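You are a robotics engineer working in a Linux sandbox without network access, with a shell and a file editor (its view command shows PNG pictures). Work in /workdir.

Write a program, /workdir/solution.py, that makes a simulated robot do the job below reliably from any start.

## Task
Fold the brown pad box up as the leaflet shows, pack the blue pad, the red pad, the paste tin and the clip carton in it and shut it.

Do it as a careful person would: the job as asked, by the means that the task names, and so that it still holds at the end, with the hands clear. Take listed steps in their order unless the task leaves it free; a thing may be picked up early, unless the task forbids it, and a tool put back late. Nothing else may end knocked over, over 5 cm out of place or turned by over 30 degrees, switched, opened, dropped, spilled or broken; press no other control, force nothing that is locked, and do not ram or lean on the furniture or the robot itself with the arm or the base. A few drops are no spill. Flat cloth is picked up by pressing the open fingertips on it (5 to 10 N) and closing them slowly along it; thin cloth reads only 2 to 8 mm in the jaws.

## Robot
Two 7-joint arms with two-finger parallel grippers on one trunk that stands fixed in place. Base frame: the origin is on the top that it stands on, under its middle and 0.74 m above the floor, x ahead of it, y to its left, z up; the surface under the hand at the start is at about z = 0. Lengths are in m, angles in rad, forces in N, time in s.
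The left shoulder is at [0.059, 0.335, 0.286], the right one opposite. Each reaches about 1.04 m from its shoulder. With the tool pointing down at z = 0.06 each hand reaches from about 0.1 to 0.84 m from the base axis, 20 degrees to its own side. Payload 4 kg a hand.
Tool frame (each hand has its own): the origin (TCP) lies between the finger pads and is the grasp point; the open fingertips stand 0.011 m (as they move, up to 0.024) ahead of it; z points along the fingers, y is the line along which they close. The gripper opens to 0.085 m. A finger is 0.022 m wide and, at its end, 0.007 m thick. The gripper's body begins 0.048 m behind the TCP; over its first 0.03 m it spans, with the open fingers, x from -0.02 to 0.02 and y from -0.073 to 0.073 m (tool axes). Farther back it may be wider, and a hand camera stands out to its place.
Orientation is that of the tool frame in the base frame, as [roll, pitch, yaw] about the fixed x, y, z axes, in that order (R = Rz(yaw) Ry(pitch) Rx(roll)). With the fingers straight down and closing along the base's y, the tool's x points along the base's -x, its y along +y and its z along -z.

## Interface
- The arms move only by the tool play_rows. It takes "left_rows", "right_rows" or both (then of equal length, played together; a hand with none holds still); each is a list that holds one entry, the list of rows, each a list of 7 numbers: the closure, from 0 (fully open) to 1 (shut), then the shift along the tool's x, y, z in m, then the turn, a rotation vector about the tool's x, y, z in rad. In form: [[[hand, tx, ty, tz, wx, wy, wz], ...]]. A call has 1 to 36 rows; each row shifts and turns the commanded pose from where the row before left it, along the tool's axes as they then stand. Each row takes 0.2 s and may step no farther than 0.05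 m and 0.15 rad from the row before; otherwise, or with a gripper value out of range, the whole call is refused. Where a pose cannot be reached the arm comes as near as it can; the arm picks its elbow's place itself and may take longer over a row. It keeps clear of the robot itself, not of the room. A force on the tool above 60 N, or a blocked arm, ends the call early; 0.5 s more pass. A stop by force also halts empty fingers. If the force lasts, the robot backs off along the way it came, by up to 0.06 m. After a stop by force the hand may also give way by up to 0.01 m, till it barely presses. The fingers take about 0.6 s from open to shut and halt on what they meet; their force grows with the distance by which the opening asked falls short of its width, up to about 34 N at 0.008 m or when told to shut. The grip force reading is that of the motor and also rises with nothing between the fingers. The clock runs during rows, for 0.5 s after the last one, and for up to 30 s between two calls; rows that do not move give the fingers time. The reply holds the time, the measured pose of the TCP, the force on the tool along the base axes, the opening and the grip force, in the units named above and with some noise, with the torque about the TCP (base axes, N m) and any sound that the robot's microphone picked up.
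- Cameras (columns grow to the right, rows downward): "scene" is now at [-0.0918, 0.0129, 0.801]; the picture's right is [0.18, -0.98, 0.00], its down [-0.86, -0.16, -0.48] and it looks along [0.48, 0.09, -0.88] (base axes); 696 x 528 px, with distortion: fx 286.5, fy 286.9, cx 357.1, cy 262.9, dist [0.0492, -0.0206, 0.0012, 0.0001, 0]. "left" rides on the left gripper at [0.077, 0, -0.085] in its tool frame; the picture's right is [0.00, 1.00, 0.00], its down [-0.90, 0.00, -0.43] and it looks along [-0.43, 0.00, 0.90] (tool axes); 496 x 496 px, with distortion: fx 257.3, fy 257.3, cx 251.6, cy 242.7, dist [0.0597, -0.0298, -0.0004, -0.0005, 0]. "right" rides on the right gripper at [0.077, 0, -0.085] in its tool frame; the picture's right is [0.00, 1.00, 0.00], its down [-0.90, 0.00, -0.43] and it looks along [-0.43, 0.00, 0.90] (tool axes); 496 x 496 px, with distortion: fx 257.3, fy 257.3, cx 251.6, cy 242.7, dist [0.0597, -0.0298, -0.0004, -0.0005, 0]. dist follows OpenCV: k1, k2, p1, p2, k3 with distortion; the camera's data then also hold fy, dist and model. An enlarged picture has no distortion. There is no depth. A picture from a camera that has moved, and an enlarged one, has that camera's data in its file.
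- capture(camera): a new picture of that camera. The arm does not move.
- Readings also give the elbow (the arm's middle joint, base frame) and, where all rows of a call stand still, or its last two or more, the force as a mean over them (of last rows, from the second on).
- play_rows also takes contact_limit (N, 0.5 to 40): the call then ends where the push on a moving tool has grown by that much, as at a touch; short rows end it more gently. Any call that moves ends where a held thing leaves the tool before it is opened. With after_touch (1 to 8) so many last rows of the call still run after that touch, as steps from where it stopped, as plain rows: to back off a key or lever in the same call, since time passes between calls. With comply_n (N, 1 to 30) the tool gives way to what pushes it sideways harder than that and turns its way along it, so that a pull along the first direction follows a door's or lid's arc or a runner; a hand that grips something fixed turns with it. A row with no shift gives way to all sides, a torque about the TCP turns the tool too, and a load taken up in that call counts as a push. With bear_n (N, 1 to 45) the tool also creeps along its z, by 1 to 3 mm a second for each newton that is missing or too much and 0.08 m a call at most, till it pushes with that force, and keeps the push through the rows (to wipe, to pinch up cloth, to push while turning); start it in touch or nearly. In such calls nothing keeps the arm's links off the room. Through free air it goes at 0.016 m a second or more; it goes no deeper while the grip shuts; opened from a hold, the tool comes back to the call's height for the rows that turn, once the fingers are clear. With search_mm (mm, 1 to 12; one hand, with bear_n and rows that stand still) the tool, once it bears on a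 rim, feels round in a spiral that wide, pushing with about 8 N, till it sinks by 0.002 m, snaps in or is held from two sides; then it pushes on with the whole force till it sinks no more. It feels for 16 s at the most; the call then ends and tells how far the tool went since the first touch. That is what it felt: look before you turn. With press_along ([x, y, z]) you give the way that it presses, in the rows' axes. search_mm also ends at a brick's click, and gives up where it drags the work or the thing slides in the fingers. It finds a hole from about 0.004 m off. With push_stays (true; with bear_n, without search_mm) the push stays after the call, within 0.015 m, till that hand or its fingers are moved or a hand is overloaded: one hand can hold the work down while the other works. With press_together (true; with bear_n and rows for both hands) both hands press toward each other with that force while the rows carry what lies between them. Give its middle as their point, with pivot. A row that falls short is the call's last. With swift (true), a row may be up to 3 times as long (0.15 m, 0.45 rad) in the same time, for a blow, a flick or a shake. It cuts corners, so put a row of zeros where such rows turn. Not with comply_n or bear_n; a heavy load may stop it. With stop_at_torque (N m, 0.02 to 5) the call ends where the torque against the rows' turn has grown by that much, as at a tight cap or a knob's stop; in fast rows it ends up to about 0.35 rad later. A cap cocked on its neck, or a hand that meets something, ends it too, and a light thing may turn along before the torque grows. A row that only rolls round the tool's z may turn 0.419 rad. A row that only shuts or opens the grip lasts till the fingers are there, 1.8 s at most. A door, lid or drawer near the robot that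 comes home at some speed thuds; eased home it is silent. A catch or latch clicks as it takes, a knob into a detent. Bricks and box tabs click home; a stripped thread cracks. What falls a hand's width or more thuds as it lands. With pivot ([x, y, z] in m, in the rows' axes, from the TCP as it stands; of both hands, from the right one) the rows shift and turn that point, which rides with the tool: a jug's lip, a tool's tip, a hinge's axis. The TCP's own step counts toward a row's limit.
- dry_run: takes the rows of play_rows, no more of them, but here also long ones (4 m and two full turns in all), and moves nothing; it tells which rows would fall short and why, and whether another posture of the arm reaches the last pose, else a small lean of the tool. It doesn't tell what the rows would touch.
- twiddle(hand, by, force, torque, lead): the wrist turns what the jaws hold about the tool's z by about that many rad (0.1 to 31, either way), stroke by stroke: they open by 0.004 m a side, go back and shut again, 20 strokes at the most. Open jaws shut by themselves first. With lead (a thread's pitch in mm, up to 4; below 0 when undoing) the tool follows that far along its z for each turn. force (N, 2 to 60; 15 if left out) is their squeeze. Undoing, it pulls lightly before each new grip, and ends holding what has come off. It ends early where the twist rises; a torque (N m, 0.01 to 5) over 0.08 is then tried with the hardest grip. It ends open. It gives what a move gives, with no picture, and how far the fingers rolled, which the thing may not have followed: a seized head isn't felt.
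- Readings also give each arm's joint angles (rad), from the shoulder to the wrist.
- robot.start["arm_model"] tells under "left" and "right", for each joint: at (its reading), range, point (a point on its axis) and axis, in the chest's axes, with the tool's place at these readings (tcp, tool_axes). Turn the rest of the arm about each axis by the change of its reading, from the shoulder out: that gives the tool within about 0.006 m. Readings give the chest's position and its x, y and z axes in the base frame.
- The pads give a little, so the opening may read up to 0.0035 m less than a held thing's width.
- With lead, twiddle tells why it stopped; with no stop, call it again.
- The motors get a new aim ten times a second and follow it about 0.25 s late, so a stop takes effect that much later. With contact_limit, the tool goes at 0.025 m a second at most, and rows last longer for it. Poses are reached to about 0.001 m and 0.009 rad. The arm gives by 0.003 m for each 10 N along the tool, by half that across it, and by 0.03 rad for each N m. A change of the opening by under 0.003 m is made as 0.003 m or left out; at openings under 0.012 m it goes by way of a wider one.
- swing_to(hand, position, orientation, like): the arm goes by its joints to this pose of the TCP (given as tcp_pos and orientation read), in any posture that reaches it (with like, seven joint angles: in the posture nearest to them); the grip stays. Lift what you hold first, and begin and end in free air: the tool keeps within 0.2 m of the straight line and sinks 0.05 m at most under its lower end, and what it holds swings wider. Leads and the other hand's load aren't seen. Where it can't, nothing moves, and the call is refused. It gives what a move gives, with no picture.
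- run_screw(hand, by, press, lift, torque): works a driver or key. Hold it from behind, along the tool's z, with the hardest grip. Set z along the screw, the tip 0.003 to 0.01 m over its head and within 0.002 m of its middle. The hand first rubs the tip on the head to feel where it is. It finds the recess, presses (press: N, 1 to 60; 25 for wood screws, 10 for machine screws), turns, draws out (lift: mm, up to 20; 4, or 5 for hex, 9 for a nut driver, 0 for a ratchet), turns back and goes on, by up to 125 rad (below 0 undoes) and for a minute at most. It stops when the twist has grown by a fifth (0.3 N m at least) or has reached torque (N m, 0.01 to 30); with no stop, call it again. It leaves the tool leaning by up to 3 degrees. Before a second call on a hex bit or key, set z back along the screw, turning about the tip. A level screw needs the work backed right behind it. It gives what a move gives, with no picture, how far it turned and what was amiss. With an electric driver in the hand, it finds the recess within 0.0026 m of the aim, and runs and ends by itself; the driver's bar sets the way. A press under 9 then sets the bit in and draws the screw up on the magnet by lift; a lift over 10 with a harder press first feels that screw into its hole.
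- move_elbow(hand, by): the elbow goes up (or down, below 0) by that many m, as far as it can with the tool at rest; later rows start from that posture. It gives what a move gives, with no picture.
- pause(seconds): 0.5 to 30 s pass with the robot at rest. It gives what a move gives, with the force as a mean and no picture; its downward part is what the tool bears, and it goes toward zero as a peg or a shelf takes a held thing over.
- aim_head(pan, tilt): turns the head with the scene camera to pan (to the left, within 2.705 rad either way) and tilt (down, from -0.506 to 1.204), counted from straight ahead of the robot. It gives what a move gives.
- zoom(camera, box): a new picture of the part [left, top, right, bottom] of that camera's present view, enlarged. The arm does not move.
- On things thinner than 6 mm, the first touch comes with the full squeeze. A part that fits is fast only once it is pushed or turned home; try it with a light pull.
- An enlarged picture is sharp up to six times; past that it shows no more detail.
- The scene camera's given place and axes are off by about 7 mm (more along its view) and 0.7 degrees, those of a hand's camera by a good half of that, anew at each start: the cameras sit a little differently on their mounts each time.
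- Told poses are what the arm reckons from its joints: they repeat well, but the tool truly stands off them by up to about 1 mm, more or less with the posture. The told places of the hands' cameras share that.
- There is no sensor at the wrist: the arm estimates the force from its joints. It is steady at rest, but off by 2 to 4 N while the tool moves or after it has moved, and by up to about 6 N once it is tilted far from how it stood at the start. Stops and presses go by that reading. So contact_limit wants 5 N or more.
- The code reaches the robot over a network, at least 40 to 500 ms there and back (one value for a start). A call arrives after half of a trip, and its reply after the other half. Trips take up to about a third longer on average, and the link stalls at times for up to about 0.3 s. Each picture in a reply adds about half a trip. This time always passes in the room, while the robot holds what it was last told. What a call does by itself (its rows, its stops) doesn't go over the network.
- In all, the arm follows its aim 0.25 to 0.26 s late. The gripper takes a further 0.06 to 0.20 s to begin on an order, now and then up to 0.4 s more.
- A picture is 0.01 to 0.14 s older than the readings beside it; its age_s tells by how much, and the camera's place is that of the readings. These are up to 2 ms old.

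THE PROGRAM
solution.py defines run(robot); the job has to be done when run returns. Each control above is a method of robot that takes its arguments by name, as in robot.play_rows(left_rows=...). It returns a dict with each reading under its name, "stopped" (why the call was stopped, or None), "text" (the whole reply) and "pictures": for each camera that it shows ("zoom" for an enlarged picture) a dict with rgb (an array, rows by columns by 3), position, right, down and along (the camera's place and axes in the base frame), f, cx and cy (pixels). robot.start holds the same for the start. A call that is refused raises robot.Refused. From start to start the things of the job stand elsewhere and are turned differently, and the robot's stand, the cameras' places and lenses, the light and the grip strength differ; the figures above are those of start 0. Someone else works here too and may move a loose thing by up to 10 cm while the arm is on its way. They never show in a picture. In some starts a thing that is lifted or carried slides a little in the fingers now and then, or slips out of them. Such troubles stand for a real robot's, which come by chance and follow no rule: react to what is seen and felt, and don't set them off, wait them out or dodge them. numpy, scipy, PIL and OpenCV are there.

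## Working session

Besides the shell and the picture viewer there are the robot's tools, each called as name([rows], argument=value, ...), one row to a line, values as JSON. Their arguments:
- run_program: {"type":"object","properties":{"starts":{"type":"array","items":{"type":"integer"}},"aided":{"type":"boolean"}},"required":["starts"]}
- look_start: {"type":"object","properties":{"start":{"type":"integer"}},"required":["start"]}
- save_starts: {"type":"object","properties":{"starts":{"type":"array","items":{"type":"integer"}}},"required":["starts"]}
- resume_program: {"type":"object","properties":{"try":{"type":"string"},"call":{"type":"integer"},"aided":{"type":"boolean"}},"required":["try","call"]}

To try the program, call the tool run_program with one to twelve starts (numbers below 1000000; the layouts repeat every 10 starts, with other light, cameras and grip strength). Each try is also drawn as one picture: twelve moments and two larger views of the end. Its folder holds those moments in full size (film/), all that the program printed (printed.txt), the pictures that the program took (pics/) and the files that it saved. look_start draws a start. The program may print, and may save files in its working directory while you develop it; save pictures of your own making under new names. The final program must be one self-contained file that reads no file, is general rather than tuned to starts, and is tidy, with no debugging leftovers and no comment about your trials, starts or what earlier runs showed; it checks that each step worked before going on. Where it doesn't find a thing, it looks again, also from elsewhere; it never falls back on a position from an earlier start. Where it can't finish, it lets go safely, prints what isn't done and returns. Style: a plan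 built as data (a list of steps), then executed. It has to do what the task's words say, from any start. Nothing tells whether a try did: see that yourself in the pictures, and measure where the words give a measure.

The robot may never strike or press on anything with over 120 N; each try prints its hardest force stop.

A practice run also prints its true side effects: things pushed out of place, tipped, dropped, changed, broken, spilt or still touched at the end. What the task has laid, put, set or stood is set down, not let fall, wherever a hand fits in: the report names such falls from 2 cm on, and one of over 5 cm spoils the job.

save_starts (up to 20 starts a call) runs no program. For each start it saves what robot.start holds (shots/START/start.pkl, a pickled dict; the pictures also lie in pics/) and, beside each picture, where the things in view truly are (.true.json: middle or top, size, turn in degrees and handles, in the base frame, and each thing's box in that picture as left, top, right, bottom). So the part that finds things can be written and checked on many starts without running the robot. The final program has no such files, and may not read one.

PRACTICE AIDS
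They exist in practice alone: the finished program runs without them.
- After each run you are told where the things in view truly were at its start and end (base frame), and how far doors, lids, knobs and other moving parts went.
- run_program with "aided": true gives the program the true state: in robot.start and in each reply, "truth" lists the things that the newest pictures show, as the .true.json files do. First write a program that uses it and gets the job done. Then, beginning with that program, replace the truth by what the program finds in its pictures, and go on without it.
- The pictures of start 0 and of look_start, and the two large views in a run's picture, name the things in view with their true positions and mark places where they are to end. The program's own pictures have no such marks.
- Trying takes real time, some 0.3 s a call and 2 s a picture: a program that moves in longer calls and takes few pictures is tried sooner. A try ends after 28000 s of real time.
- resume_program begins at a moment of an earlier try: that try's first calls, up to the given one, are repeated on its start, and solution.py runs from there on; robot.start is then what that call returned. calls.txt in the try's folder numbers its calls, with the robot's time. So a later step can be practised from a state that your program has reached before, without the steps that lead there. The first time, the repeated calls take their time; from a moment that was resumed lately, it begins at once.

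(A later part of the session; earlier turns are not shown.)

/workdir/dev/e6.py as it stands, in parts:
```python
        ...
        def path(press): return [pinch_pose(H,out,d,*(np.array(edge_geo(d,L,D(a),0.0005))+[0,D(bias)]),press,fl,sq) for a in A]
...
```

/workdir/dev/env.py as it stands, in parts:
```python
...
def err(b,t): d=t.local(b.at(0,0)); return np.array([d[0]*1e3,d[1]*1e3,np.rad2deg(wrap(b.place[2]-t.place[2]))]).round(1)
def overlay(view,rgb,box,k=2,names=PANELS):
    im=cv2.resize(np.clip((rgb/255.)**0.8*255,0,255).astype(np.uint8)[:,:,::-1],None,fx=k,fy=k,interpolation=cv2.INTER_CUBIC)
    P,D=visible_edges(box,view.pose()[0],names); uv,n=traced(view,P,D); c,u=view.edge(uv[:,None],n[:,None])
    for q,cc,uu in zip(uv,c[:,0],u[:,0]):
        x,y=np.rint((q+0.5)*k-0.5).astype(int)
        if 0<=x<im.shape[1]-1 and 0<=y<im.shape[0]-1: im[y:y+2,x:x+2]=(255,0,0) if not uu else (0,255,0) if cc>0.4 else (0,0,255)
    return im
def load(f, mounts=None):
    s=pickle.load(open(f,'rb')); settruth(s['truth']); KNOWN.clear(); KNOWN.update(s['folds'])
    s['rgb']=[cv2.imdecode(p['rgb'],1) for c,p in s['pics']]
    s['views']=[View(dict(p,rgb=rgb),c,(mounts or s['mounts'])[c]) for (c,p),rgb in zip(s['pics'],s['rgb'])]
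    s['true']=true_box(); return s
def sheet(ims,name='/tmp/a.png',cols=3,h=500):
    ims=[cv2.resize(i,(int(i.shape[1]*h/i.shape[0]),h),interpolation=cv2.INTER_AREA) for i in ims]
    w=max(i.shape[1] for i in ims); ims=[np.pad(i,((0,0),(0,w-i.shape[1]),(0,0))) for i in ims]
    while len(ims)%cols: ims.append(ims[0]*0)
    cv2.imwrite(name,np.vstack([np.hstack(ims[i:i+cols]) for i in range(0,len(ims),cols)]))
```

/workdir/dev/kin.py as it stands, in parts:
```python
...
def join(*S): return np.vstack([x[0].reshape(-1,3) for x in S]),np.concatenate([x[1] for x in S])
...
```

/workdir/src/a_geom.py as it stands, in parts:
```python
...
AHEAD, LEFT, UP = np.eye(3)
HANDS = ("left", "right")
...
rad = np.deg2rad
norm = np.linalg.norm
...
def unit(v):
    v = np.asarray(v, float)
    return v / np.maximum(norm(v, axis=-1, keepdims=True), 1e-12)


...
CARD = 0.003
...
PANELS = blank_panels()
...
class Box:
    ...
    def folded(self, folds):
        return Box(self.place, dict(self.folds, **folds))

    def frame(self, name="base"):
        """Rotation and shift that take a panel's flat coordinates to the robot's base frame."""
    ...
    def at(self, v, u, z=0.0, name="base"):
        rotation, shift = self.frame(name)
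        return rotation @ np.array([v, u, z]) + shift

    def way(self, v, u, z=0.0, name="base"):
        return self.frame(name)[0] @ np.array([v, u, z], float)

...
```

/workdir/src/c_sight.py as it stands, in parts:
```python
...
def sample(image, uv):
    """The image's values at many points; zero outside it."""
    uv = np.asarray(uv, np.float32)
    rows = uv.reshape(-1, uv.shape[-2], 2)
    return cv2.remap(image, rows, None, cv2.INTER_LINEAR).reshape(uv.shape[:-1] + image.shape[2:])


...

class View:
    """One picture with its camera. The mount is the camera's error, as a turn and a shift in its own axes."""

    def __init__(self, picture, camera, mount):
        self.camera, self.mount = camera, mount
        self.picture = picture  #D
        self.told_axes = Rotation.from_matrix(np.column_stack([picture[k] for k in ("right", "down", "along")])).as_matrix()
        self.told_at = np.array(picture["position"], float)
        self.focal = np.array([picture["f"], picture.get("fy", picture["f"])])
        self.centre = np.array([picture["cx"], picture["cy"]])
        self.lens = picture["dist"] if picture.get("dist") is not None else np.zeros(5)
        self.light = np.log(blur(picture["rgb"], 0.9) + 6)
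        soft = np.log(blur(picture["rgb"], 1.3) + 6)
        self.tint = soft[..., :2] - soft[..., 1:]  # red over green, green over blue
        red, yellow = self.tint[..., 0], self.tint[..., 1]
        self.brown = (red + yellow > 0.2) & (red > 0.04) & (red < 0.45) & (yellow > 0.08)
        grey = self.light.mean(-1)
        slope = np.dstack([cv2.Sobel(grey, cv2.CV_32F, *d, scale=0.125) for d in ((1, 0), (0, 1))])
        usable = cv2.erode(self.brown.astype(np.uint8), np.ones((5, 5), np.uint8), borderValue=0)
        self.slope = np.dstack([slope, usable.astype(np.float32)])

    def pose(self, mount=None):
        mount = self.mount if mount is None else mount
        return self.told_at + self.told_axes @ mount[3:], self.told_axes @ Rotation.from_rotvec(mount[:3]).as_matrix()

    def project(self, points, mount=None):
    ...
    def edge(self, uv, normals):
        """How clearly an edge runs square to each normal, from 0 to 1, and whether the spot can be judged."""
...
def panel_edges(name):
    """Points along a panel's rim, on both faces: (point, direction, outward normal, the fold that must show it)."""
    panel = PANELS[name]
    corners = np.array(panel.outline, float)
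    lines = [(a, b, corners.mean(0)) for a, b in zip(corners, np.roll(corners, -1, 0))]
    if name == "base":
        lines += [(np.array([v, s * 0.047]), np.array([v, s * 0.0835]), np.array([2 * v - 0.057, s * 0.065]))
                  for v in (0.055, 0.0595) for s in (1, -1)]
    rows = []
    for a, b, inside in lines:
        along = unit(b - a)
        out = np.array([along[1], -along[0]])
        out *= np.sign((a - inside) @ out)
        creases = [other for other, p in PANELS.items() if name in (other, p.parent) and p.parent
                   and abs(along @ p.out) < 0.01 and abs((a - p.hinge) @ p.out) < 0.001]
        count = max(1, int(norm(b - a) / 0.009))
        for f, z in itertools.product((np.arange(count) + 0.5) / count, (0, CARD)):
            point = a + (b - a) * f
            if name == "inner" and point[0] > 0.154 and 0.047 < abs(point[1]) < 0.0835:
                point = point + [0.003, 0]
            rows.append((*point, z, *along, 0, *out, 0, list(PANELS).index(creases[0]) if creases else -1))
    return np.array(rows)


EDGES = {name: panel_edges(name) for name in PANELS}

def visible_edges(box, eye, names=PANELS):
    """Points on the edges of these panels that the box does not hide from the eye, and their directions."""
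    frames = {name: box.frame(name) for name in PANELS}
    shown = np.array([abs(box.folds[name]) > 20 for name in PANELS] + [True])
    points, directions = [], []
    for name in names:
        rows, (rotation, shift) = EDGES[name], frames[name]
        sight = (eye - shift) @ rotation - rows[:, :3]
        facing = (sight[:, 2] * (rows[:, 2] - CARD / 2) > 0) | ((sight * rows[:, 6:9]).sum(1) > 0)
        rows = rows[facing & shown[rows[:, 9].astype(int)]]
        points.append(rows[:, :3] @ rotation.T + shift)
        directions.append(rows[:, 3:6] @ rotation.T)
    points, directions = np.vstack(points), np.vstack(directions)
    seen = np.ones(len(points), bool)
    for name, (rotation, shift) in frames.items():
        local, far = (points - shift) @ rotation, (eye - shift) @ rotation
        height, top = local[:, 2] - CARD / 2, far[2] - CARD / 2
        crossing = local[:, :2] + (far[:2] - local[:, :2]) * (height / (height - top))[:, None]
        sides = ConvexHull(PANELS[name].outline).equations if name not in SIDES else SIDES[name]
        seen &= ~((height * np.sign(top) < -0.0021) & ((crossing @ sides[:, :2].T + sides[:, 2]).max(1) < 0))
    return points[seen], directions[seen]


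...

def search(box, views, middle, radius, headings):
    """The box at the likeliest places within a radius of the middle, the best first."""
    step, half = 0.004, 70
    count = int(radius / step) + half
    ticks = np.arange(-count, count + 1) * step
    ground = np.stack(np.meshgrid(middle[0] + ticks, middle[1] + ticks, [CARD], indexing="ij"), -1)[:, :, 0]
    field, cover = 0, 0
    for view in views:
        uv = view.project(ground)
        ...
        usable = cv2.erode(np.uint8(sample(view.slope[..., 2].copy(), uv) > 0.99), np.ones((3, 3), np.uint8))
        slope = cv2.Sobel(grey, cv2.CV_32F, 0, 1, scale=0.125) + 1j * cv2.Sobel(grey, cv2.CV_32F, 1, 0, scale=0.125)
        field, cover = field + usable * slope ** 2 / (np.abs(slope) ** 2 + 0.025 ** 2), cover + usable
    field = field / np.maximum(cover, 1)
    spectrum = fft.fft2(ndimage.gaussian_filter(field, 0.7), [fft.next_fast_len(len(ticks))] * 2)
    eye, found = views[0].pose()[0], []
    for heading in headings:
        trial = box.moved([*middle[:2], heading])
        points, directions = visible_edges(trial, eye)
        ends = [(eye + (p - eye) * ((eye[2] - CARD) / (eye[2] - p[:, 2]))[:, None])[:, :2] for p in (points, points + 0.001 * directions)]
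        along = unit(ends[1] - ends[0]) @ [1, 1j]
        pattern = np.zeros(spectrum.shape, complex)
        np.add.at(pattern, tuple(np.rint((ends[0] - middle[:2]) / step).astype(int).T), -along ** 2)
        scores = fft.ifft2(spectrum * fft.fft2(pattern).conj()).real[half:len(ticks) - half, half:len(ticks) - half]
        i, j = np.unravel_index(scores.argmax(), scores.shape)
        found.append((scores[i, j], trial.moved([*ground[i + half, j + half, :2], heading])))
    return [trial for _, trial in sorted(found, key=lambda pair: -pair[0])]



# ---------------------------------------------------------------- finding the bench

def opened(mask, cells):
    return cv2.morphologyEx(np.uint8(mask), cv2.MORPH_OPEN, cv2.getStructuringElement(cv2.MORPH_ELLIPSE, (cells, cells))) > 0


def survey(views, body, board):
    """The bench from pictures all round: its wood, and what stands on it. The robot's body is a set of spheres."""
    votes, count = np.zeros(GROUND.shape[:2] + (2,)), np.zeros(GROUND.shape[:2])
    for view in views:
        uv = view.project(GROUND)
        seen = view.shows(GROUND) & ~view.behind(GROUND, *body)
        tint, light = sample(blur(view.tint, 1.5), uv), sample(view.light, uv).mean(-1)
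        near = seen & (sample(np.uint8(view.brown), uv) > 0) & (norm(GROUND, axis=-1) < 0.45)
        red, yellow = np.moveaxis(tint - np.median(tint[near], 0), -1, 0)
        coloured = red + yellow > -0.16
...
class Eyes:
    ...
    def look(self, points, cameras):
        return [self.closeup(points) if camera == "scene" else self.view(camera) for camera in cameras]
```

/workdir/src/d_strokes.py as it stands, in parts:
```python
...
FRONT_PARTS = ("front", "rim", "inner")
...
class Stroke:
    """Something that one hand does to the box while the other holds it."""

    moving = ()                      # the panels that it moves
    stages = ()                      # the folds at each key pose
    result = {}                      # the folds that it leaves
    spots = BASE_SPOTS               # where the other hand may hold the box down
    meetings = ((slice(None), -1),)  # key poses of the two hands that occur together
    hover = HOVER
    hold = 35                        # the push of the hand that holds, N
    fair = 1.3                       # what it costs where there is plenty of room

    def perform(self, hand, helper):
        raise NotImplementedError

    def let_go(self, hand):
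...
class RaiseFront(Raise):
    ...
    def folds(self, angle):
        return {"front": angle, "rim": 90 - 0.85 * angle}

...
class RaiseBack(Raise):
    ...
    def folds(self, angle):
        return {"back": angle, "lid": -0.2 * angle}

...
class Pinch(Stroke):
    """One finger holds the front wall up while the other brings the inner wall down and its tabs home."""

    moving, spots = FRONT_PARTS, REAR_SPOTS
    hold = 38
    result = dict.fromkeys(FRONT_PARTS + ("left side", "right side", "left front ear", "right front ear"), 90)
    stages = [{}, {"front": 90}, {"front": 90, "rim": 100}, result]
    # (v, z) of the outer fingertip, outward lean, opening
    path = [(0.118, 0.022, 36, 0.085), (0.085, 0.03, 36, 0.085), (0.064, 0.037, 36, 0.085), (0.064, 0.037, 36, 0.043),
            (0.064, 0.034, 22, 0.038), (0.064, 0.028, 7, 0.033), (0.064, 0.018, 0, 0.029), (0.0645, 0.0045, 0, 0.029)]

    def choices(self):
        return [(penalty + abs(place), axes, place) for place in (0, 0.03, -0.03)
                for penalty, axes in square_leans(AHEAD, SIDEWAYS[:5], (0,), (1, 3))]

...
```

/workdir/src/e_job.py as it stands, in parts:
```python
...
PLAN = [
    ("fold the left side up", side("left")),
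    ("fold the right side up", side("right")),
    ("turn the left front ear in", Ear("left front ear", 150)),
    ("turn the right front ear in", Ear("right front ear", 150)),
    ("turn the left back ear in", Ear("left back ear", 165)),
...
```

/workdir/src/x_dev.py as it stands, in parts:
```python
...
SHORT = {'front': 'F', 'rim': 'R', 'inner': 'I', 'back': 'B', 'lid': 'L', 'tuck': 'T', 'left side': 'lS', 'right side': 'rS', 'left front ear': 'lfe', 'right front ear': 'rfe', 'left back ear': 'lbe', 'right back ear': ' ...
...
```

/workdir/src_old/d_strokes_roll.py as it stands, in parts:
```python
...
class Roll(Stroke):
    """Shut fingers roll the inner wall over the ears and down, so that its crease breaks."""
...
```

```bash
cd /workdir; python3 - <<'E'
p='src/c_sight.py'; s=open(p).read()
s=s.replace('''class View:
    """One picture with its camera. The mount is the camera's error, as a turn and a shift in its own axes."""

    def __init__(self, picture, camera, mount):
        self.camera, self.mount = camera, mount
''','''def ramp(values, none, full):
    return np.clip((values - none) / (full - none), 0, 1)


CARD_TINT = np.array([0.17, 0.27])


class View:
    """One picture with its camera. The mount is the camera's error, as a turn and a shift in its own axes."""

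    def __init__(self, picture, camera, mount, cast):
        self.camera, self.mount = camera, mount
''')
s=s.replace('''        self.tint = soft[..., :2] - soft[..., 1:]  # red over green, green over blue
        red, yellow = self.tint[..., 0], self.tint[..., 1]
        self.brown = (red + yellow > 0.2) & (red > 0.04) & (red < 0.45) & (yellow > 0.08)
''','''        self.tint = soft[..., :2] - soft[..., 1:] - np.float32(cast)  # red over green, green over blue
        red, yellow = self.tint[..., 0], self.tint[..., 1]
        self.brown = (red + yellow > 0.2) & (red > 0.04) & (red < 0.45) & (yellow > 0.08)
        blue = ramp(red + yellow, -0.12, -0.35)
        self.colours = {"blue": blue, "red": ramp(red - yellow, 0.2, 0.4) * ramp(red, 0.25, 0.4),
                        "orange": ramp(red, 0.26, 0.33) * ramp(red - yellow, 0.32, 0.18),
                        "plain": ramp(red + yellow, 0.32, 0.2) * (1 - blue)}
''')
old=s[s.index("def visible_edges"):s.index("def search(")]
new='''def lineage(name):
    """A panel and those that carry it."""
    return [name] + lineage(PANELS[name].parent) if name else []


SIDES = {name: ConvexHull(panel.outline).equations for name, panel in PANELS.items()}
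CARRIES = {name: np.array([name in lineage(other) for other in PANELS]) for name in PANELS}


def visible_edges(box, eye, names=PANELS):
    """Points on the edges of these panels that the box does not hide from the eye, their directions and their panels."""
    frames = {name: box.frame(name) for name in PANELS}
    shown = np.array([abs(box.folds[name]) > 20 for name in PANELS] + [True])
    points, directions, owners = [], [], []
    for name in names:
        rows, (rotation, shift) = EDGES[name], frames[name]
        sight = (eye - shift) @ rotation - rows[:, :3]
        facing = (sight[:, 2] * (rows[:, 2] - CARD / 2) > 0) | ((sight * rows[:, 6:9]).sum(1) > 0)
        rows = rows[facing & shown[rows[:, 9].astype(int)]]
        points.append(rows[:, :3] @ rotation.T + shift)
        directions.append(rows[:, 3:6] @ rotation.T)
        owners += [list(PANELS).index(name)] * len(rows)
    points, directions = np.vstack(points), np.vstack(directions)
    seen = np.ones(len(points), bool)
    for name, (rotation, shift) in frames.items():
        local, far = (points - shift) @ rotation, (eye - shift) @ rotation
        height, top = local[:, 2] - CARD / 2, far[2] - CARD / 2
        crossing = local[:, :2] + (far[:2] - local[:, :2]) * (height / (height - top))[:, None]
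        seen &= ~((height * np.sign(top) < -0.0021) & ((crossing @ SIDES[name][:, :2].T + SIDES[name][:, 2]).max(1) < 0))
    return points[seen], directions[seen], np.array(owners, int)[seen]


def traced(view, points, directions, offsets):
    """For edge points: their pixels, the step in the picture per metre across the edge, and what is seen that far across."""
    uv = view.project(points)
    normals = unit(view.project(points + 0.001 * directions) - uv)[:, ::-1] * [1, -1]
    across = normals * view.focal[0] / norm(points - view.pose()[0], axis=1, keepdims=True)
    return uv, across, *view.edge(uv[:, None] + across[:, None] * np.array(offsets)[:, None], normals[:, None])


def agreement(box, views, names=PANELS, play=0.0007):
    """How much of these panels' edges the pictures show: the sum of their clarity, and how many were judged."""
    total = np.zeros(2)
    for view in views:
        points, directions, _ = visible_edges(box, view.pose()[0], names)
        if len(points):
            *_, clarity, usable = traced(view, points, directions, (-play, 0, play))
            total += (clarity.max(1) * usable[:, 1]).sum(), usable[:, 1].sum()
    return total


def evidence(box, views, names=PANELS, play=0.0007):
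    """Edges that are seen, less those that should be and are not."""
    return agreement(box, views, names, play) @ [2, -1]


OFFSETS = np.arange(-28, 29) * 0.0005


def align(box, views, spreads=(0.004, 0.002, 0.001), cameras=()):
    """The box moved and bent till its edges lie on those in the pictures; the cameras' mounts may be fitted too."""
    bent = [name for name in PANELS if abs(box.folds[name]) > 8]
    slack = np.array([0.02, 0.02, 0.1] + [0.03] * len(bent) + ([0.01] * 3 + [0.005] * 3) * len(cameras))
    mounts = {view.camera: view.mount for view in views}
    before = np.concatenate([np.zeros(3 + len(bent))] + [mounts[camera] for camera in cameras])
    for spread in spreads:
        profiles, slopes = [], []
        for view in views:
            points, directions, owners = visible_edges(box, view.pose()[0])
            uv, across, clarity, usable = traced(view, points, directions, OFFSETS)
            moves = [AHEAD, LEFT, np.cross(UP, points - box.at(0, 0))]
            moves += [np.cross(np.cross(box.way(*PANELS[name].out, 0, name), box.way(0, 0, 1, name)),
                               points - box.at(*PANELS[name].hinge, CARD / 2, name)) * CARRIES[name][owners, None] for name in bent]
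            moved = [view.project(points + 1e-4 * move) for move in moves]
            moved += [view.project(points, view.mount + 1e-4 * step) if camera == view.camera else uv
                      for camera in cameras for step in np.eye(6)]
            kept = usable[:, np.abs(OFFSETS) <= 2 * spread].all(1)
            profiles.append(clarity[kept])
            slopes.append((((np.array(moved) - uv) * across).sum(-1) / (across ** 2).sum(-1) / 1e-4).T[kept])
        profiles, slopes = np.vstack(profiles), np.vstack(slopes)
        change = np.zeros(len(slack))
        for _ in range(25):
            weights = profiles * np.exp(-0.5 * ((OFFSETS - (slopes @ change)[:, None]) / spread) ** 2) * 0.0002 / spread ** 3
            change = np.linalg.solve(slopes.T @ (slopes * weights.sum(1)[:, None]) + np.diag(slack ** -2.0),
                                     slopes.T @ (weights @ OFFSETS) - before / slack ** 2)
        before = before + change
        box = box.moved(box.place + change[:3]).folded({name: box.folds[name] + np.rad2deg(step) for name, step in zip(bent, change[3:])})
        for camera, step in zip(cameras, change[3 + len(bent):].reshape(-1, 6)):
            mounts[camera] += step
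    return box


def unfolded(box, views, names):
    """The box with each of these creases in turn set to the angle that the pictures bear out best."""
    carried = [other for other in PANELS if set(names) & set(lineage(other))]
    for name in names * min(len(names), 2):
        angles = box.folds[name] + np.arange(-120, 121, 4)
        trials = [box.folded({name: angle}) for angle in angles if -45 * ("ear" in name) - 8 < angle < 112]
        box = max(trials, key=lambda trial: evidence(trial, views, carried, 0.0014) - 0.04 * abs(trial.folds[name] - box.folds[name]))
    return box


'''
s=s.replace(old,new)
s=s.replace("points, directions = visible_edges(trial, eye)","points, directions, _ = visible_edges(trial, eye)")
open(p,'w').write(s)
p='dev/env.py'; s=open(p).read()
s=s.replace("P,D=visible_edges(box,view.pose()[0],names); uv,n=traced(view,P,D); c,u=view.edge(uv[:,None],n[:,None])","P,D,_=visible_edges(box,view.pose()[0],names); uv,n,c,u=traced(view,P,D,[0])")
s=s.replace("def load(f, mounts=None):","def load(f, mounts=None, casts=None):").replace("c,(mounts or s['mounts'])[c])","c,(mounts or s['mounts'])[c],(casts or s.get('casts') or {}).get(c,np.zeros(2)))")
s+='''
def calibrated(run):
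    m={c:np.zeros(6) for c in ('scene',*HANDS)}
    s=load(sorted(glob.glob(f'/workdir/runs/{run}/snap_*calib.pkl'))[-1],m,{'x':0})
    b=align(s['true'],s['views'],(0.007,0.005,0.004,0.003,0.002,0.001,0.001),list(m))
    casts={}
    for c in m:
        t=np.vstack([sample(v.tint,v.project(b.points()))[sample(np.uint8(v.brown),v.project(b.points()))>0] for v in s['views'] if v.camera==c])
        casts[c]=np.median(t,0)-CARD_TINT
    return m,casts
def fs(b): return ' '.join('%s%.0f'%(t,b.folds[k]) for k,t in SHORT.items() if abs(b.folds[k])>1)
'''
open(p,'w').write(s)
E
cat > /tmp/v6.py <<'E'
import sys; sys.path.insert(0,'/workdir/dev')
from env import *
for run in sys.argv[1:]:
    m,casts=calibrated(run); print(run,casts); E=[]
    rs=np.random.default_rng(0)
    for f in sorted(glob.glob(f'/workdir/runs/{run}/snap_*look.pkl')):
        s=load(f,m,casts); t=s['true']; t0=time.time()
        g=t.moved(t.place+rs.normal(0,1,3)*[0.003,0.003,0.015]).folded({k:a+rs.normal(0,3) for k,a in t.folds.items() if abs(a)>8})
        b=align(g,s['views']); e=err(b,t); a=agreement(b,s['views']); E.append([*e,a[0]/a[1],a[1],time.time()-t0])
        if np.abs(e[:2]).max()>1.8 or abs(e[2])>0.7 or a[0]/a[1]<0.7: print(f[-13:-9],s['step'],e,'%.2f %d'%(a[0]/a[1],a[1]))
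    E=np.array(E); print('mean',E.mean(0),'sd',E.std(0),'min',E.min(0))
E
(OMP_NUM_THREADS=1 python3 /tmp/v6.py 052_start13 046_start14 > /tmp/o1 &  OMP_NUM_THREADS=1 python3 /tmp/v6.py 052_start15 052_start16 > /tmp/o2; wait); cat /tmp/o1 /tmp/o2 | cut -c1-200
```

```text
052_start13 {'scene': array([-0.038, -0.027]), 'left': array([-0.079, -0.09 ]), 'right': array([-0.049, -0.079])}
0465 8 [-0.5  0.3  0.1] 0.70 1146
0644 12 [-2.5 -0.7  0.2] 0.77 1066
0652 12 [ 0.7 -2.3 -0.3] 0.75 879
0859 18 [ 2.  -0.8  1.1] 0.83 1473
mean [ -0.045  -0.021   0.137   0.82  784.89    0.152] sd [  0.633   0.527   0.217   0.063 342.065   0.063] min [ -2.5    -2.3    -0.4     0.699 305.      0.053]
046_start14 {'scene': array([-0.057, -0.071]), 'left': array([-0.019, -0.048]), 'right': array([-0.041, -0.039])}
0462 8 [-0.2  0.2  0.3] 0.70 1102
0499 10 [-0.9 -0.2  0.1] 0.57 689
0523 10 [-1.5 -0.1  0.2] 0.63 779
0722 18 [-1.2  2.2  0.7] 0.78 823
mean [ -0.359   0.148   0.137   0.831 680.304   0.126] sd [  0.522   0.536   0.22    0.101 307.877   0.056] min [ -1.6    -1.     -0.5     0.569 268.      0.05 ]
052_start15 {'scene': array([-0.014,  0.011]), 'left': array([0.011, 0.037]), 'right': array([0.001, 0.032])}
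0075 None [ 0.1 -2.  -0.2] 0.90 308
0311 4 [ 0.5 -1.9  0. ] 0.74 609
0529 12 [-2.6  0.1 -0. ] 0.72 1107
0546 12 [-1.9  0.2  0.5] 0.72 605
0568 12 [-1.1 -0.6  0.8] 0.76 786
0575 13 [-1.9 -0.9  0.5] 0.74 1380
0582 13 [-1.9 -1.3  0.3] 0.72 914
0592 13 [ 3.5 -1.  -0.1] 0.67 1535
0610 14 [-1.  -1.   0.1] 0.67 1611
0637 15 [-0.7 -2.1 -0.1] 0.73 1377
0675 17 [ 0.4 -2.4 -0.2] 0.70 1237
0681 17 [-0.5 -2.1 -0.1] 0.70 1412
0688 18 [ 2.6 -1.6 -0.2] 0.69 1125
0708 18 [-2.1  0.3  0.2] 0.72 1136
0714 18 [-0.2  0.4  0.1] 0.69 1040
mean [  0.066  -0.696   0.149   0.79  785.873   0.146] sd [  1.031   0.643   0.223   0.082 387.702   0.067] min [ -2.6    -2.4    -0.5     0.669 293.      0.037]
052_start16 {'scene': array([-0.   ,  0.019]), 'left': array([ 0.018, -0.   ]), 'right': array([ 0.009, -0.011])}
0315 7 [0.4 0.2 0. ] 0.69 1118
0593 16 [-1.9 -1.  -0.3] 0.74 1278
0633 18 [ 0.5 -0.9  0.1] 0.68 1021
0660 18 [ 0.9 -0.1  1.1] 0.83 1491
mean [  0.151  -0.435   0.011   0.805 821.477   0.152] sd [  0.636   0.434   0.205   0.067 332.287   0.062] min [ -1.9    -1.5    -0.5     0.675 318.      0.074]<string>:878: RuntimeWarning: invalid value encountered in divide
<string>:878: RuntimeWarning: invalid value encountered in divide
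```

```bash
cd /workdir; sed -i 's|/ (across \*\* 2).sum(-1) / 1e-4|/ ((across ** 2).sum(-1) + 1) / 1e-4|' src/c_sight.py; cat > /tmp/v7.py <<'E'
import sys; sys.path.insert(0,'/workdir/dev')
from env import *
run='052_start15'; m,casts=calibrated(run); ims=[]
for f in ('0592','0529'):
    s=load(f'/workdir/runs/{run}/snap_{f}_look.pkl',m,casts); t=s['true']; b=align(t,s['views']); print(err(b,t),fs(t),'\n',fs(b))
    ims+=[overlay(v,r,t,2)[:700] for v,r in zip(s['views'],s['rgb'])][-2:]
sheet(ims,cols=2,h=600)
E
OMP_NUM_THREADS=1 python3 /tmp/v7.py
```

```text
[-1.8 -0.7 -0. ] F89 R81 I98 B26 T47 lS89 rS89 lfe90 rfe90 lbe82 rbe82 lW96 rW91 
 F88 R84 I99 B26 T50 lS91 rS89 lfe89 rfe89 lbe84 rbe83 lW97 rW91
[-2.5  0.   0. ] F89 R81 I98 lS89 rS90 lfe90 rfe90 lbe82 rbe82 lW96 rW97 
 F86 R82 I95 lS90 rS92 lfe89 rfe89 lbe83 rbe82 lW99 rW99
```

View /tmp/a.png

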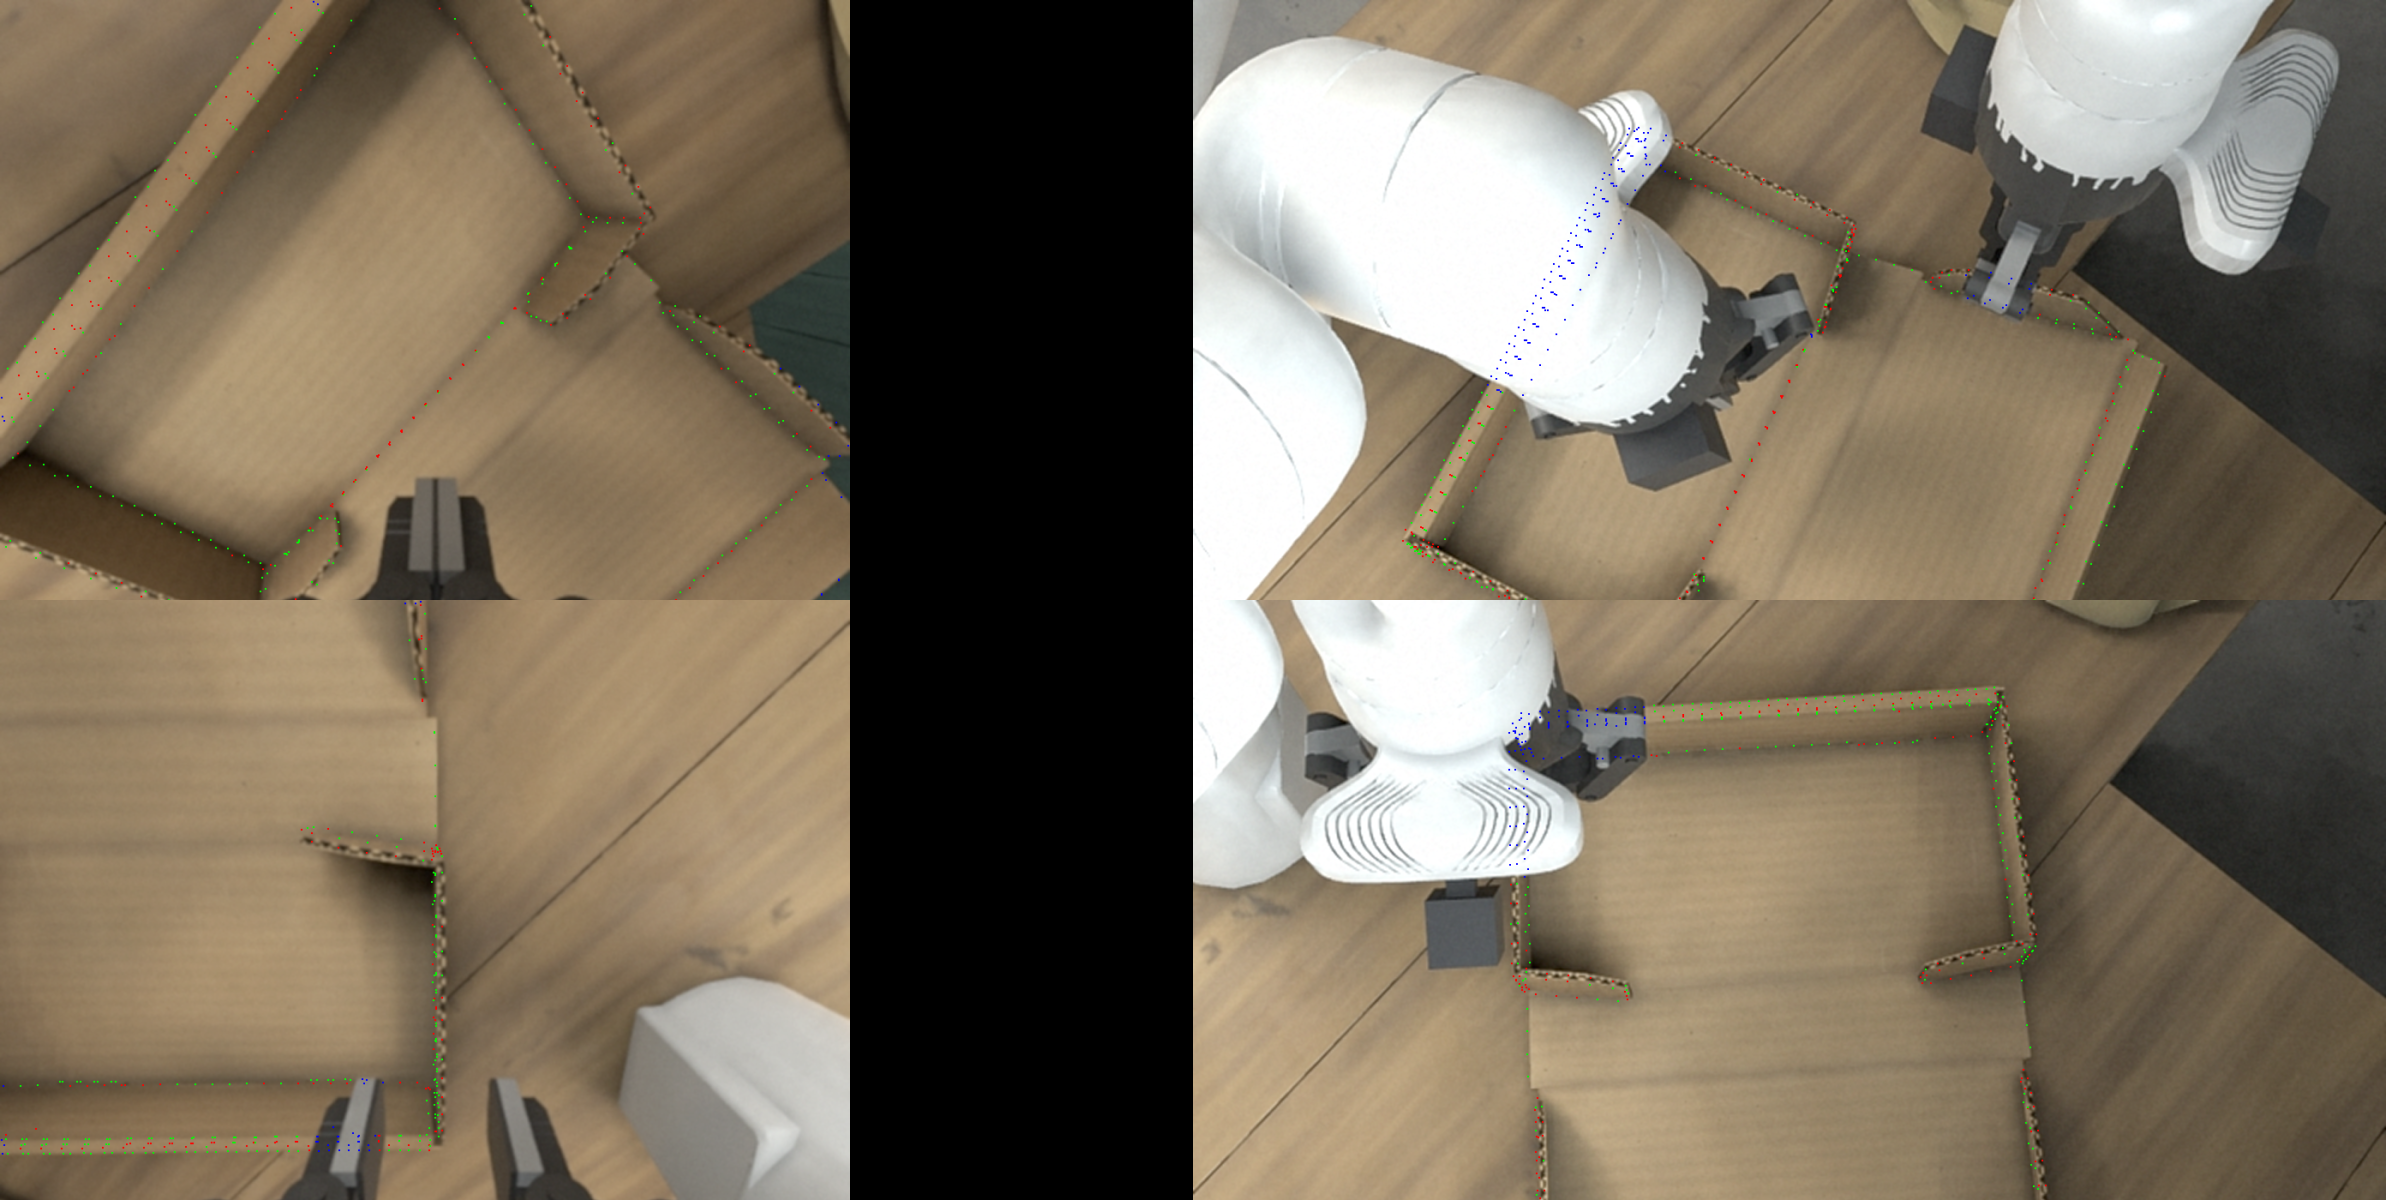

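```bash
cd /workdir; python3 - <<'E'
p='src/c_sight.py'; s=open(p).read()
s=s.replace('''"""Points along a panel's rim, on both faces: (point, direction, outward normal, the fold that must show it)."""''','''"""Points along a panel's cut edges and its own crease, on both faces: (point, direction, outward normal, on the crease)."""''')
s=s.replace('''        count = max(1, int(norm(b - a) / 0.009))
        for f, z''','''        if creases and creases != [name]:
            continue
        count = max(1, int(norm(b - a) / 0.009))
        for f, z''')
s=s.replace("*out, 0, list(PANELS).index(creases[0]) if creases else -1))","*out, 0, len(creases)))")
s=s.replace('''    shown = np.array([abs(box.folds[name]) > 20 for name in PANELS] + [True])
''','')
s=s.replace('''        rows, (rotation, shift) = EDGES[name], frames[name]
        sight = (eye - shift) @ rotation - rows[:, :3]
        facing = (sight[:, 2] * (rows[:, 2] - CARD / 2) > 0) | ((sight * rows[:, 6:9]).sum(1) > 0)
        rows = rows[facing & shown[rows[:, 9].astype(int)]]
        points.append(rows[:, :3] @ rotation.T + shift)
''','''        rows, (rotation, shift), fold = EDGES[name], frames[name], rad(box.folds[name])
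        sight = (eye - shift) @ rotation - rows[:, :3]
        face, edge = sight[:, 2] * (rows[:, 2] - CARD / 2) > 0, (sight * rows[:, 6:9]).sum(1)
        parent = (sight[:, 2] * np.cos(fold) - edge * np.sin(fold)) * (rows[:, 2] - CARD / 2) > 0
        crease = np.where((rows[:, 2] > 0) == (fold > 0), face & parent, face | parent) & (abs(fold) > 0.5)
        rows = rows[np.where(rows[:, 9], crease, face | (edge > 0))]
        mitre = rows[:, 6:9] * rows[:, 9:] * (CARD / 2 - rows[:, 2:3]) * np.tan(fold / 2)
        points.append((rows[:, :3] + mitre) @ rotation.T + shift)
''')
s=s.replace("def align(box, views, spreads=(0.004, 0.002, 0.001), cameras=()):","def align(box, views, firm=(), spreads=(0.004, 0.002, 0.001), cameras=()):")
s=s.replace("if abs(box.folds[name]) > 8]","if abs(box.folds[name]) > 8 and name not in firm]")
open(p,'w').write(s)
p='dev/env.py'; s=open(p).read()
s=s.replace("s['views'],(0.007","s['views'],(),(0.007")
open(p,'w').write(s)
p='/tmp/v6.py'; s=open(p).read()
s=s.replace("if abs(a)>8})","if abs(a)>8 and k not in firm})").replace("        g=t.moved","        firm=Pinch.result if t.folds['inner']>85 else ()\n        g=t.moved").replace("align(g,s['views'])","align(g,s['views'],firm)").replace("<0.7:","<0.65:").replace(">1.8",">1.6")
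open(p,'w').write(s)
E
(OMP_NUM_THREADS=1 python3 /tmp/v6.py 052_start13 046_start14 > /tmp/o1 &  OMP_NUM_THREADS=1 python3 /tmp/v6.py 052_start15 052_start16 > /tmp/o2; wait); cat /tmp/o1 /tmp/o2 | grep -v scene | cut -c1-200
```

```text
0454 8 [-2.6 -0.8  0. ] 0.81 450
0834 18 [-1.2 -1.3  0.2] 0.63 487
0859 18 [-1.5 -1.2  1.3] 0.83 638
mean [ -0.137  -0.129   0.116   0.837 530.841   0.114] sd [  0.653   0.527   0.224   0.057 136.392   0.04 ] min [ -2.6    -1.5    -0.4     0.628 304.      0.057]
0636 15 [-2.  -0.5  0.3] 0.76 547
0722 18 [-2.   0.1  0.6] 0.75 324
mean [ -0.499   0.167   0.176   0.846 489.443   0.112] sd [  0.519   0.511   0.235   0.092 139.182   0.031] min [ -2.     -0.9    -0.7     0.663 204.      0.048]
0075 None [ 0.1 -2.  -0.2] 0.90 308
0554 12 [-2.1 -0.3  0.5] 0.77 381
0568 12 [-0.6 -0.7  0.8] 0.79 521
0582 13 [-1.7 -1.   0.3] 0.76 630
0610 14 [-1.7 -0.9  0.2] 0.70 754
0637 15 [-1.2 -2.  -0.1] 0.76 708
0733 18 [-1.8 -1.3 -0.4] 0.79 665
0742 18 [-2.1 -1.   0.4] 0.87 474
mean [ -0.177  -0.737   0.172   0.807 522.507   0.116] sd [  0.895   0.542   0.212   0.075 154.004   0.04 ] min [ -2.1    -2.     -0.4     0.685 244.      0.045]
0518 13 [-5.   0.8  0.1] 0.61 272
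0633 18 [ 1.6 -0.3 -0.1] 0.65 476
0652 18 [-0.5  0.8 -0.9] 0.72 650
0660 18 [0.6 0.2 0.9] 0.80 604
mean [ -0.012  -0.446  -0.068   0.822 553.169   0.129] sd [  0.92    0.504   0.251   0.066 142.871   0.033] min [ -5.     -1.4    -0.9     0.61  267.      0.058]
```

```bash
cd /workdir; python3 - <<'E'
p='src/c_sight.py'; s=open(p).read()
s=s.replace('''    return [trial for _, trial in sorted(found, key=lambda pair: -pair[0])]

''','''    return [trial for _, trial in sorted(found, key=lambda pair: -pair[0])]


def clearness(box, views):
    """The share of the box's edges that the pictures bear out; low too where little of it is in view."""
    seen, judged = agreement(box, views)
    return seen / (judged + 30)


def track(box, views, firm, radius=0.13, turned=45):
    """The box where the pictures show it, near its last place or within a radius and an angle of that."""
    fits = [align(box, views, firm)]
    if clearness(fits[0], views) < 0.74:
        overhead = [view for view in views if view.camera == "scene"]
        trials = search(box, overhead, box.place, radius, box.place[2] + rad(np.arange(-turned, turned + 1, 3)))
        fits += [align(trial, views, firm) for trial in trials[:3]]
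    return max(fits, key=lambda fit: evidence(fit, views))

''')
open(p,'w').write(s)
p='src/d_strokes.py'; s=open(p).read()
s=s.replace('''    result = dict.fromkeys(FRONT_PARTS + ("left side", "right side", "left front ear", "right front ear"), 90)
''','''    result = locks = {**dict.fromkeys(("front", "left side", "right side", "left front ear", "right front ear"), 89.5),
                      "rim": 81, "inner": 98}
''')
s=s.replace('''    result = {}                      # the folds that it leaves
''','''    result = {}                      # the folds that it leaves
    locks = {}                       # those of them that can no longer give
''')
open(p,'w').write(s)
E
cat > /tmp/v8.py <<'E'
import sys; sys.path.insert(0,'/workdir/dev')
from env import *
exec(open('/workdir/src_old/d_strokes_roll.py').read().split('class Roll(Stroke)')[1].join(['class Roll(Stroke)','']).split('class Pinch')[0])
STEPS=[s for _,s in PLAN]; STEPS.insert(8,Roll())
for run in sys.argv[1:]:
    m,casts=calibrated(run); print(run); prev=None
    rs=np.random.default_rng(0)
    for f in sorted(glob.glob(f'/workdir/runs/{run}/snap_*look.pkl')):
        s=load(f,m,casts); t=s['true']; t0=time.time(); V=s['views']
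        if s['judged'] and len(s['judged'])>=1 and s['judged']!=('tuck',) or s['step']==12 and s['judged']:
            st=STEPS[s['step']]; firm=Pinch.result if s['step']>9 else ()
            out=[]
            for g in (prev,prev.folded(st.result)):
                b=track(g,V,firm); b=align(unfolded(b,V,st.moving),V,firm); out.append(b)
            print(f[-13:-9],s['step'],'true',[round(t.folds[k]) for k in st.moving],*['| %s %.0f'%([round(b.folds[k]) for k in st.moving],evidence(b,V)) for b in out],err(max(out,key=lambda b:evidence(b,V)),t),'%.0fs'%(time.time()-t0))
        prev=t
E
(OMP_NUM_THREADS=1 python3 /tmp/v8.py 052_start13 > /tmp/o1 &  OMP_NUM_THREADS=1 python3 /tmp/v8.py 052_start15 > /tmp/o2; wait); cat /tmp/o1 /tmp/o2 | grep -v scene | cut -c1-200
```

```text
052_start13
0219 0 true [84, -18, -21] | [86, -17, -20] 306 | [85, -16, -20] 304 [0.8 0.5 0.2] 6s
0254 1 true [85, -30, -30] | [87, -32, -32] 356 | [88, -33, -32] 344 [ 0.1 -0.2  0.1] 6s
0277 2 true [74] | [76] 391 | [76] 392 [ 0.3 -0.2 -0.1] 1s
0300 3 true [73] | [73] 350 | [73] 350 [ 0.8 -0.1 -0.1] 1s
0335 4 true [83] | [83] 340 | [82] 341 [-0.  -0.6 -0.1] 2s
0356 5 true [83] | [84] 395 | [84] 395 [0.5 0.2 0.2] 1s
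0385 6 true [64, 1, 0] | [64, 0, 0] 427 | [64, 0, 0] 426 [ 0.2  0.2 -0. ] 6s
0409 7 true [45, 45, -1] | [37, 55, 1] 409 | [43, 47, 1] 444 [ 0.1 -0.6 -0.1] 6s
0433 8 true [44, 59, 11] | [60, 50, -5] 335 | [43, 52, 21] 413 [-0.4  0.8  0.4] 6s
0465 8 true [41, 54, 24] | [42, 63, 15] 395 | [42, 55, 24] 399 [0.  0.7 0.2] 5s
0500 9 true [51, 59, 40] | [64, 57, 26] 233 | [52, 66, 32] 336 [0.4 0.7 0.3] 6s
0537 9 true [52, 58, 59] | [52, 67, 48] 354 | [53, 55, 60] 344 [0.6 0.2 0. ] 6s
0571 9 true [89, 81, 98] | [91, 108, 69] 390 | [91, 81, 97] 367 [ 0.7  0.1 -0. ] 5s
0602 10 true [96] | [97] 299 | [96] 301 [-1.1 -1.1 -0. ] 2s
0634 11 true [97] | [94] 284 | [100] 280 [-0.8  0.4  0.4] 2s
0682 12 true [46] | [47] 322 | [47] 319 [-0.8  0.3  0.3] 2s
0706 13 true [21, 0, 46, 96, 96] | [20, 0, 48, 99, 95] 418 | [20, 0, 48, 102, 100] 411 [-0.3 -0.3  0.1] 10s
0853 18 true [87, 94, 85, 94, 95] | [90, 91, 65, 81, 61] 449 | [91, 90, 87, 83, 60] 434 [-1.7 -1.2  0.1] 8s
052_start15
0195 0 true [84, -18, -20] | [87, -19, -21] 291 | [87, -19, -21] 290 [0.2 0.4 0.3] 6s
0230 1 true [86, -32, -32] | [87, -35, -33] 335 | [86, -33, -33] 334 [ 0.5 -0.6  0.1] 6s
0253 2 true [74] | [77] 403 | [77] 403 [ 0.6 -0.5  0.2] 1s
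0276 3 true [73] | [73] 322 | [73] 322 [ 1.3 -0.8  0.3] 2s
0311 4 true [82] | [83] 308 | [83] 308 [ 0.6 -1.1  0.2] 2s
0343 5 true [82] | [83] 282 | [82] 281 [ 0.6 -0.7  0.4] 2s
0373 6 true [63, 2, 0] | [64, 0, 0] 363 | [64, 0, 0] 365 [ 0.2 -0.3  0.1] 6s
0397 7 true [45, 44, -1] | [30, 62, 2] 297 | [42, 47, 2] 345 [-0.1 -0.1  0.3] 6s
0420 8 true [50, 58, 18] | [56, 67, -1] 328 | [51, 53, 23] 357 [ 0.8 -0.9  0.3] 5s
0457 9 true [89, 81, 98] | [101, 55, 108] 248 | [91, 78, 93] 255 [0.7 0.1 0.6] 5s
0489 10 true [96] | [98] 213 | [103] 209 [-1.1 -1.1  0.2] 3s
0521 11 true [97] | [100] 303 | [100] 300 [-0.  -0.2  0.2] 2s
0568 12 true [47] | [45] 304 | [45] 302 [-0.5 -0.9  0.7] 2s
0592 13 true [26, -1, 47, 96, 91] | [24, 0, 50, 103, 93] 353 | [25, 0, 48, 102, 94] 349 [-1.1 -1.2 -0.1] 9s
0733 18 true [87, 93, 86, 95, 91] | [89, 93, 63, 93, 63] 409 | [89, 93, 63, 82, 64] 412 [-2.1 -1.1 -0.4] 8s
```

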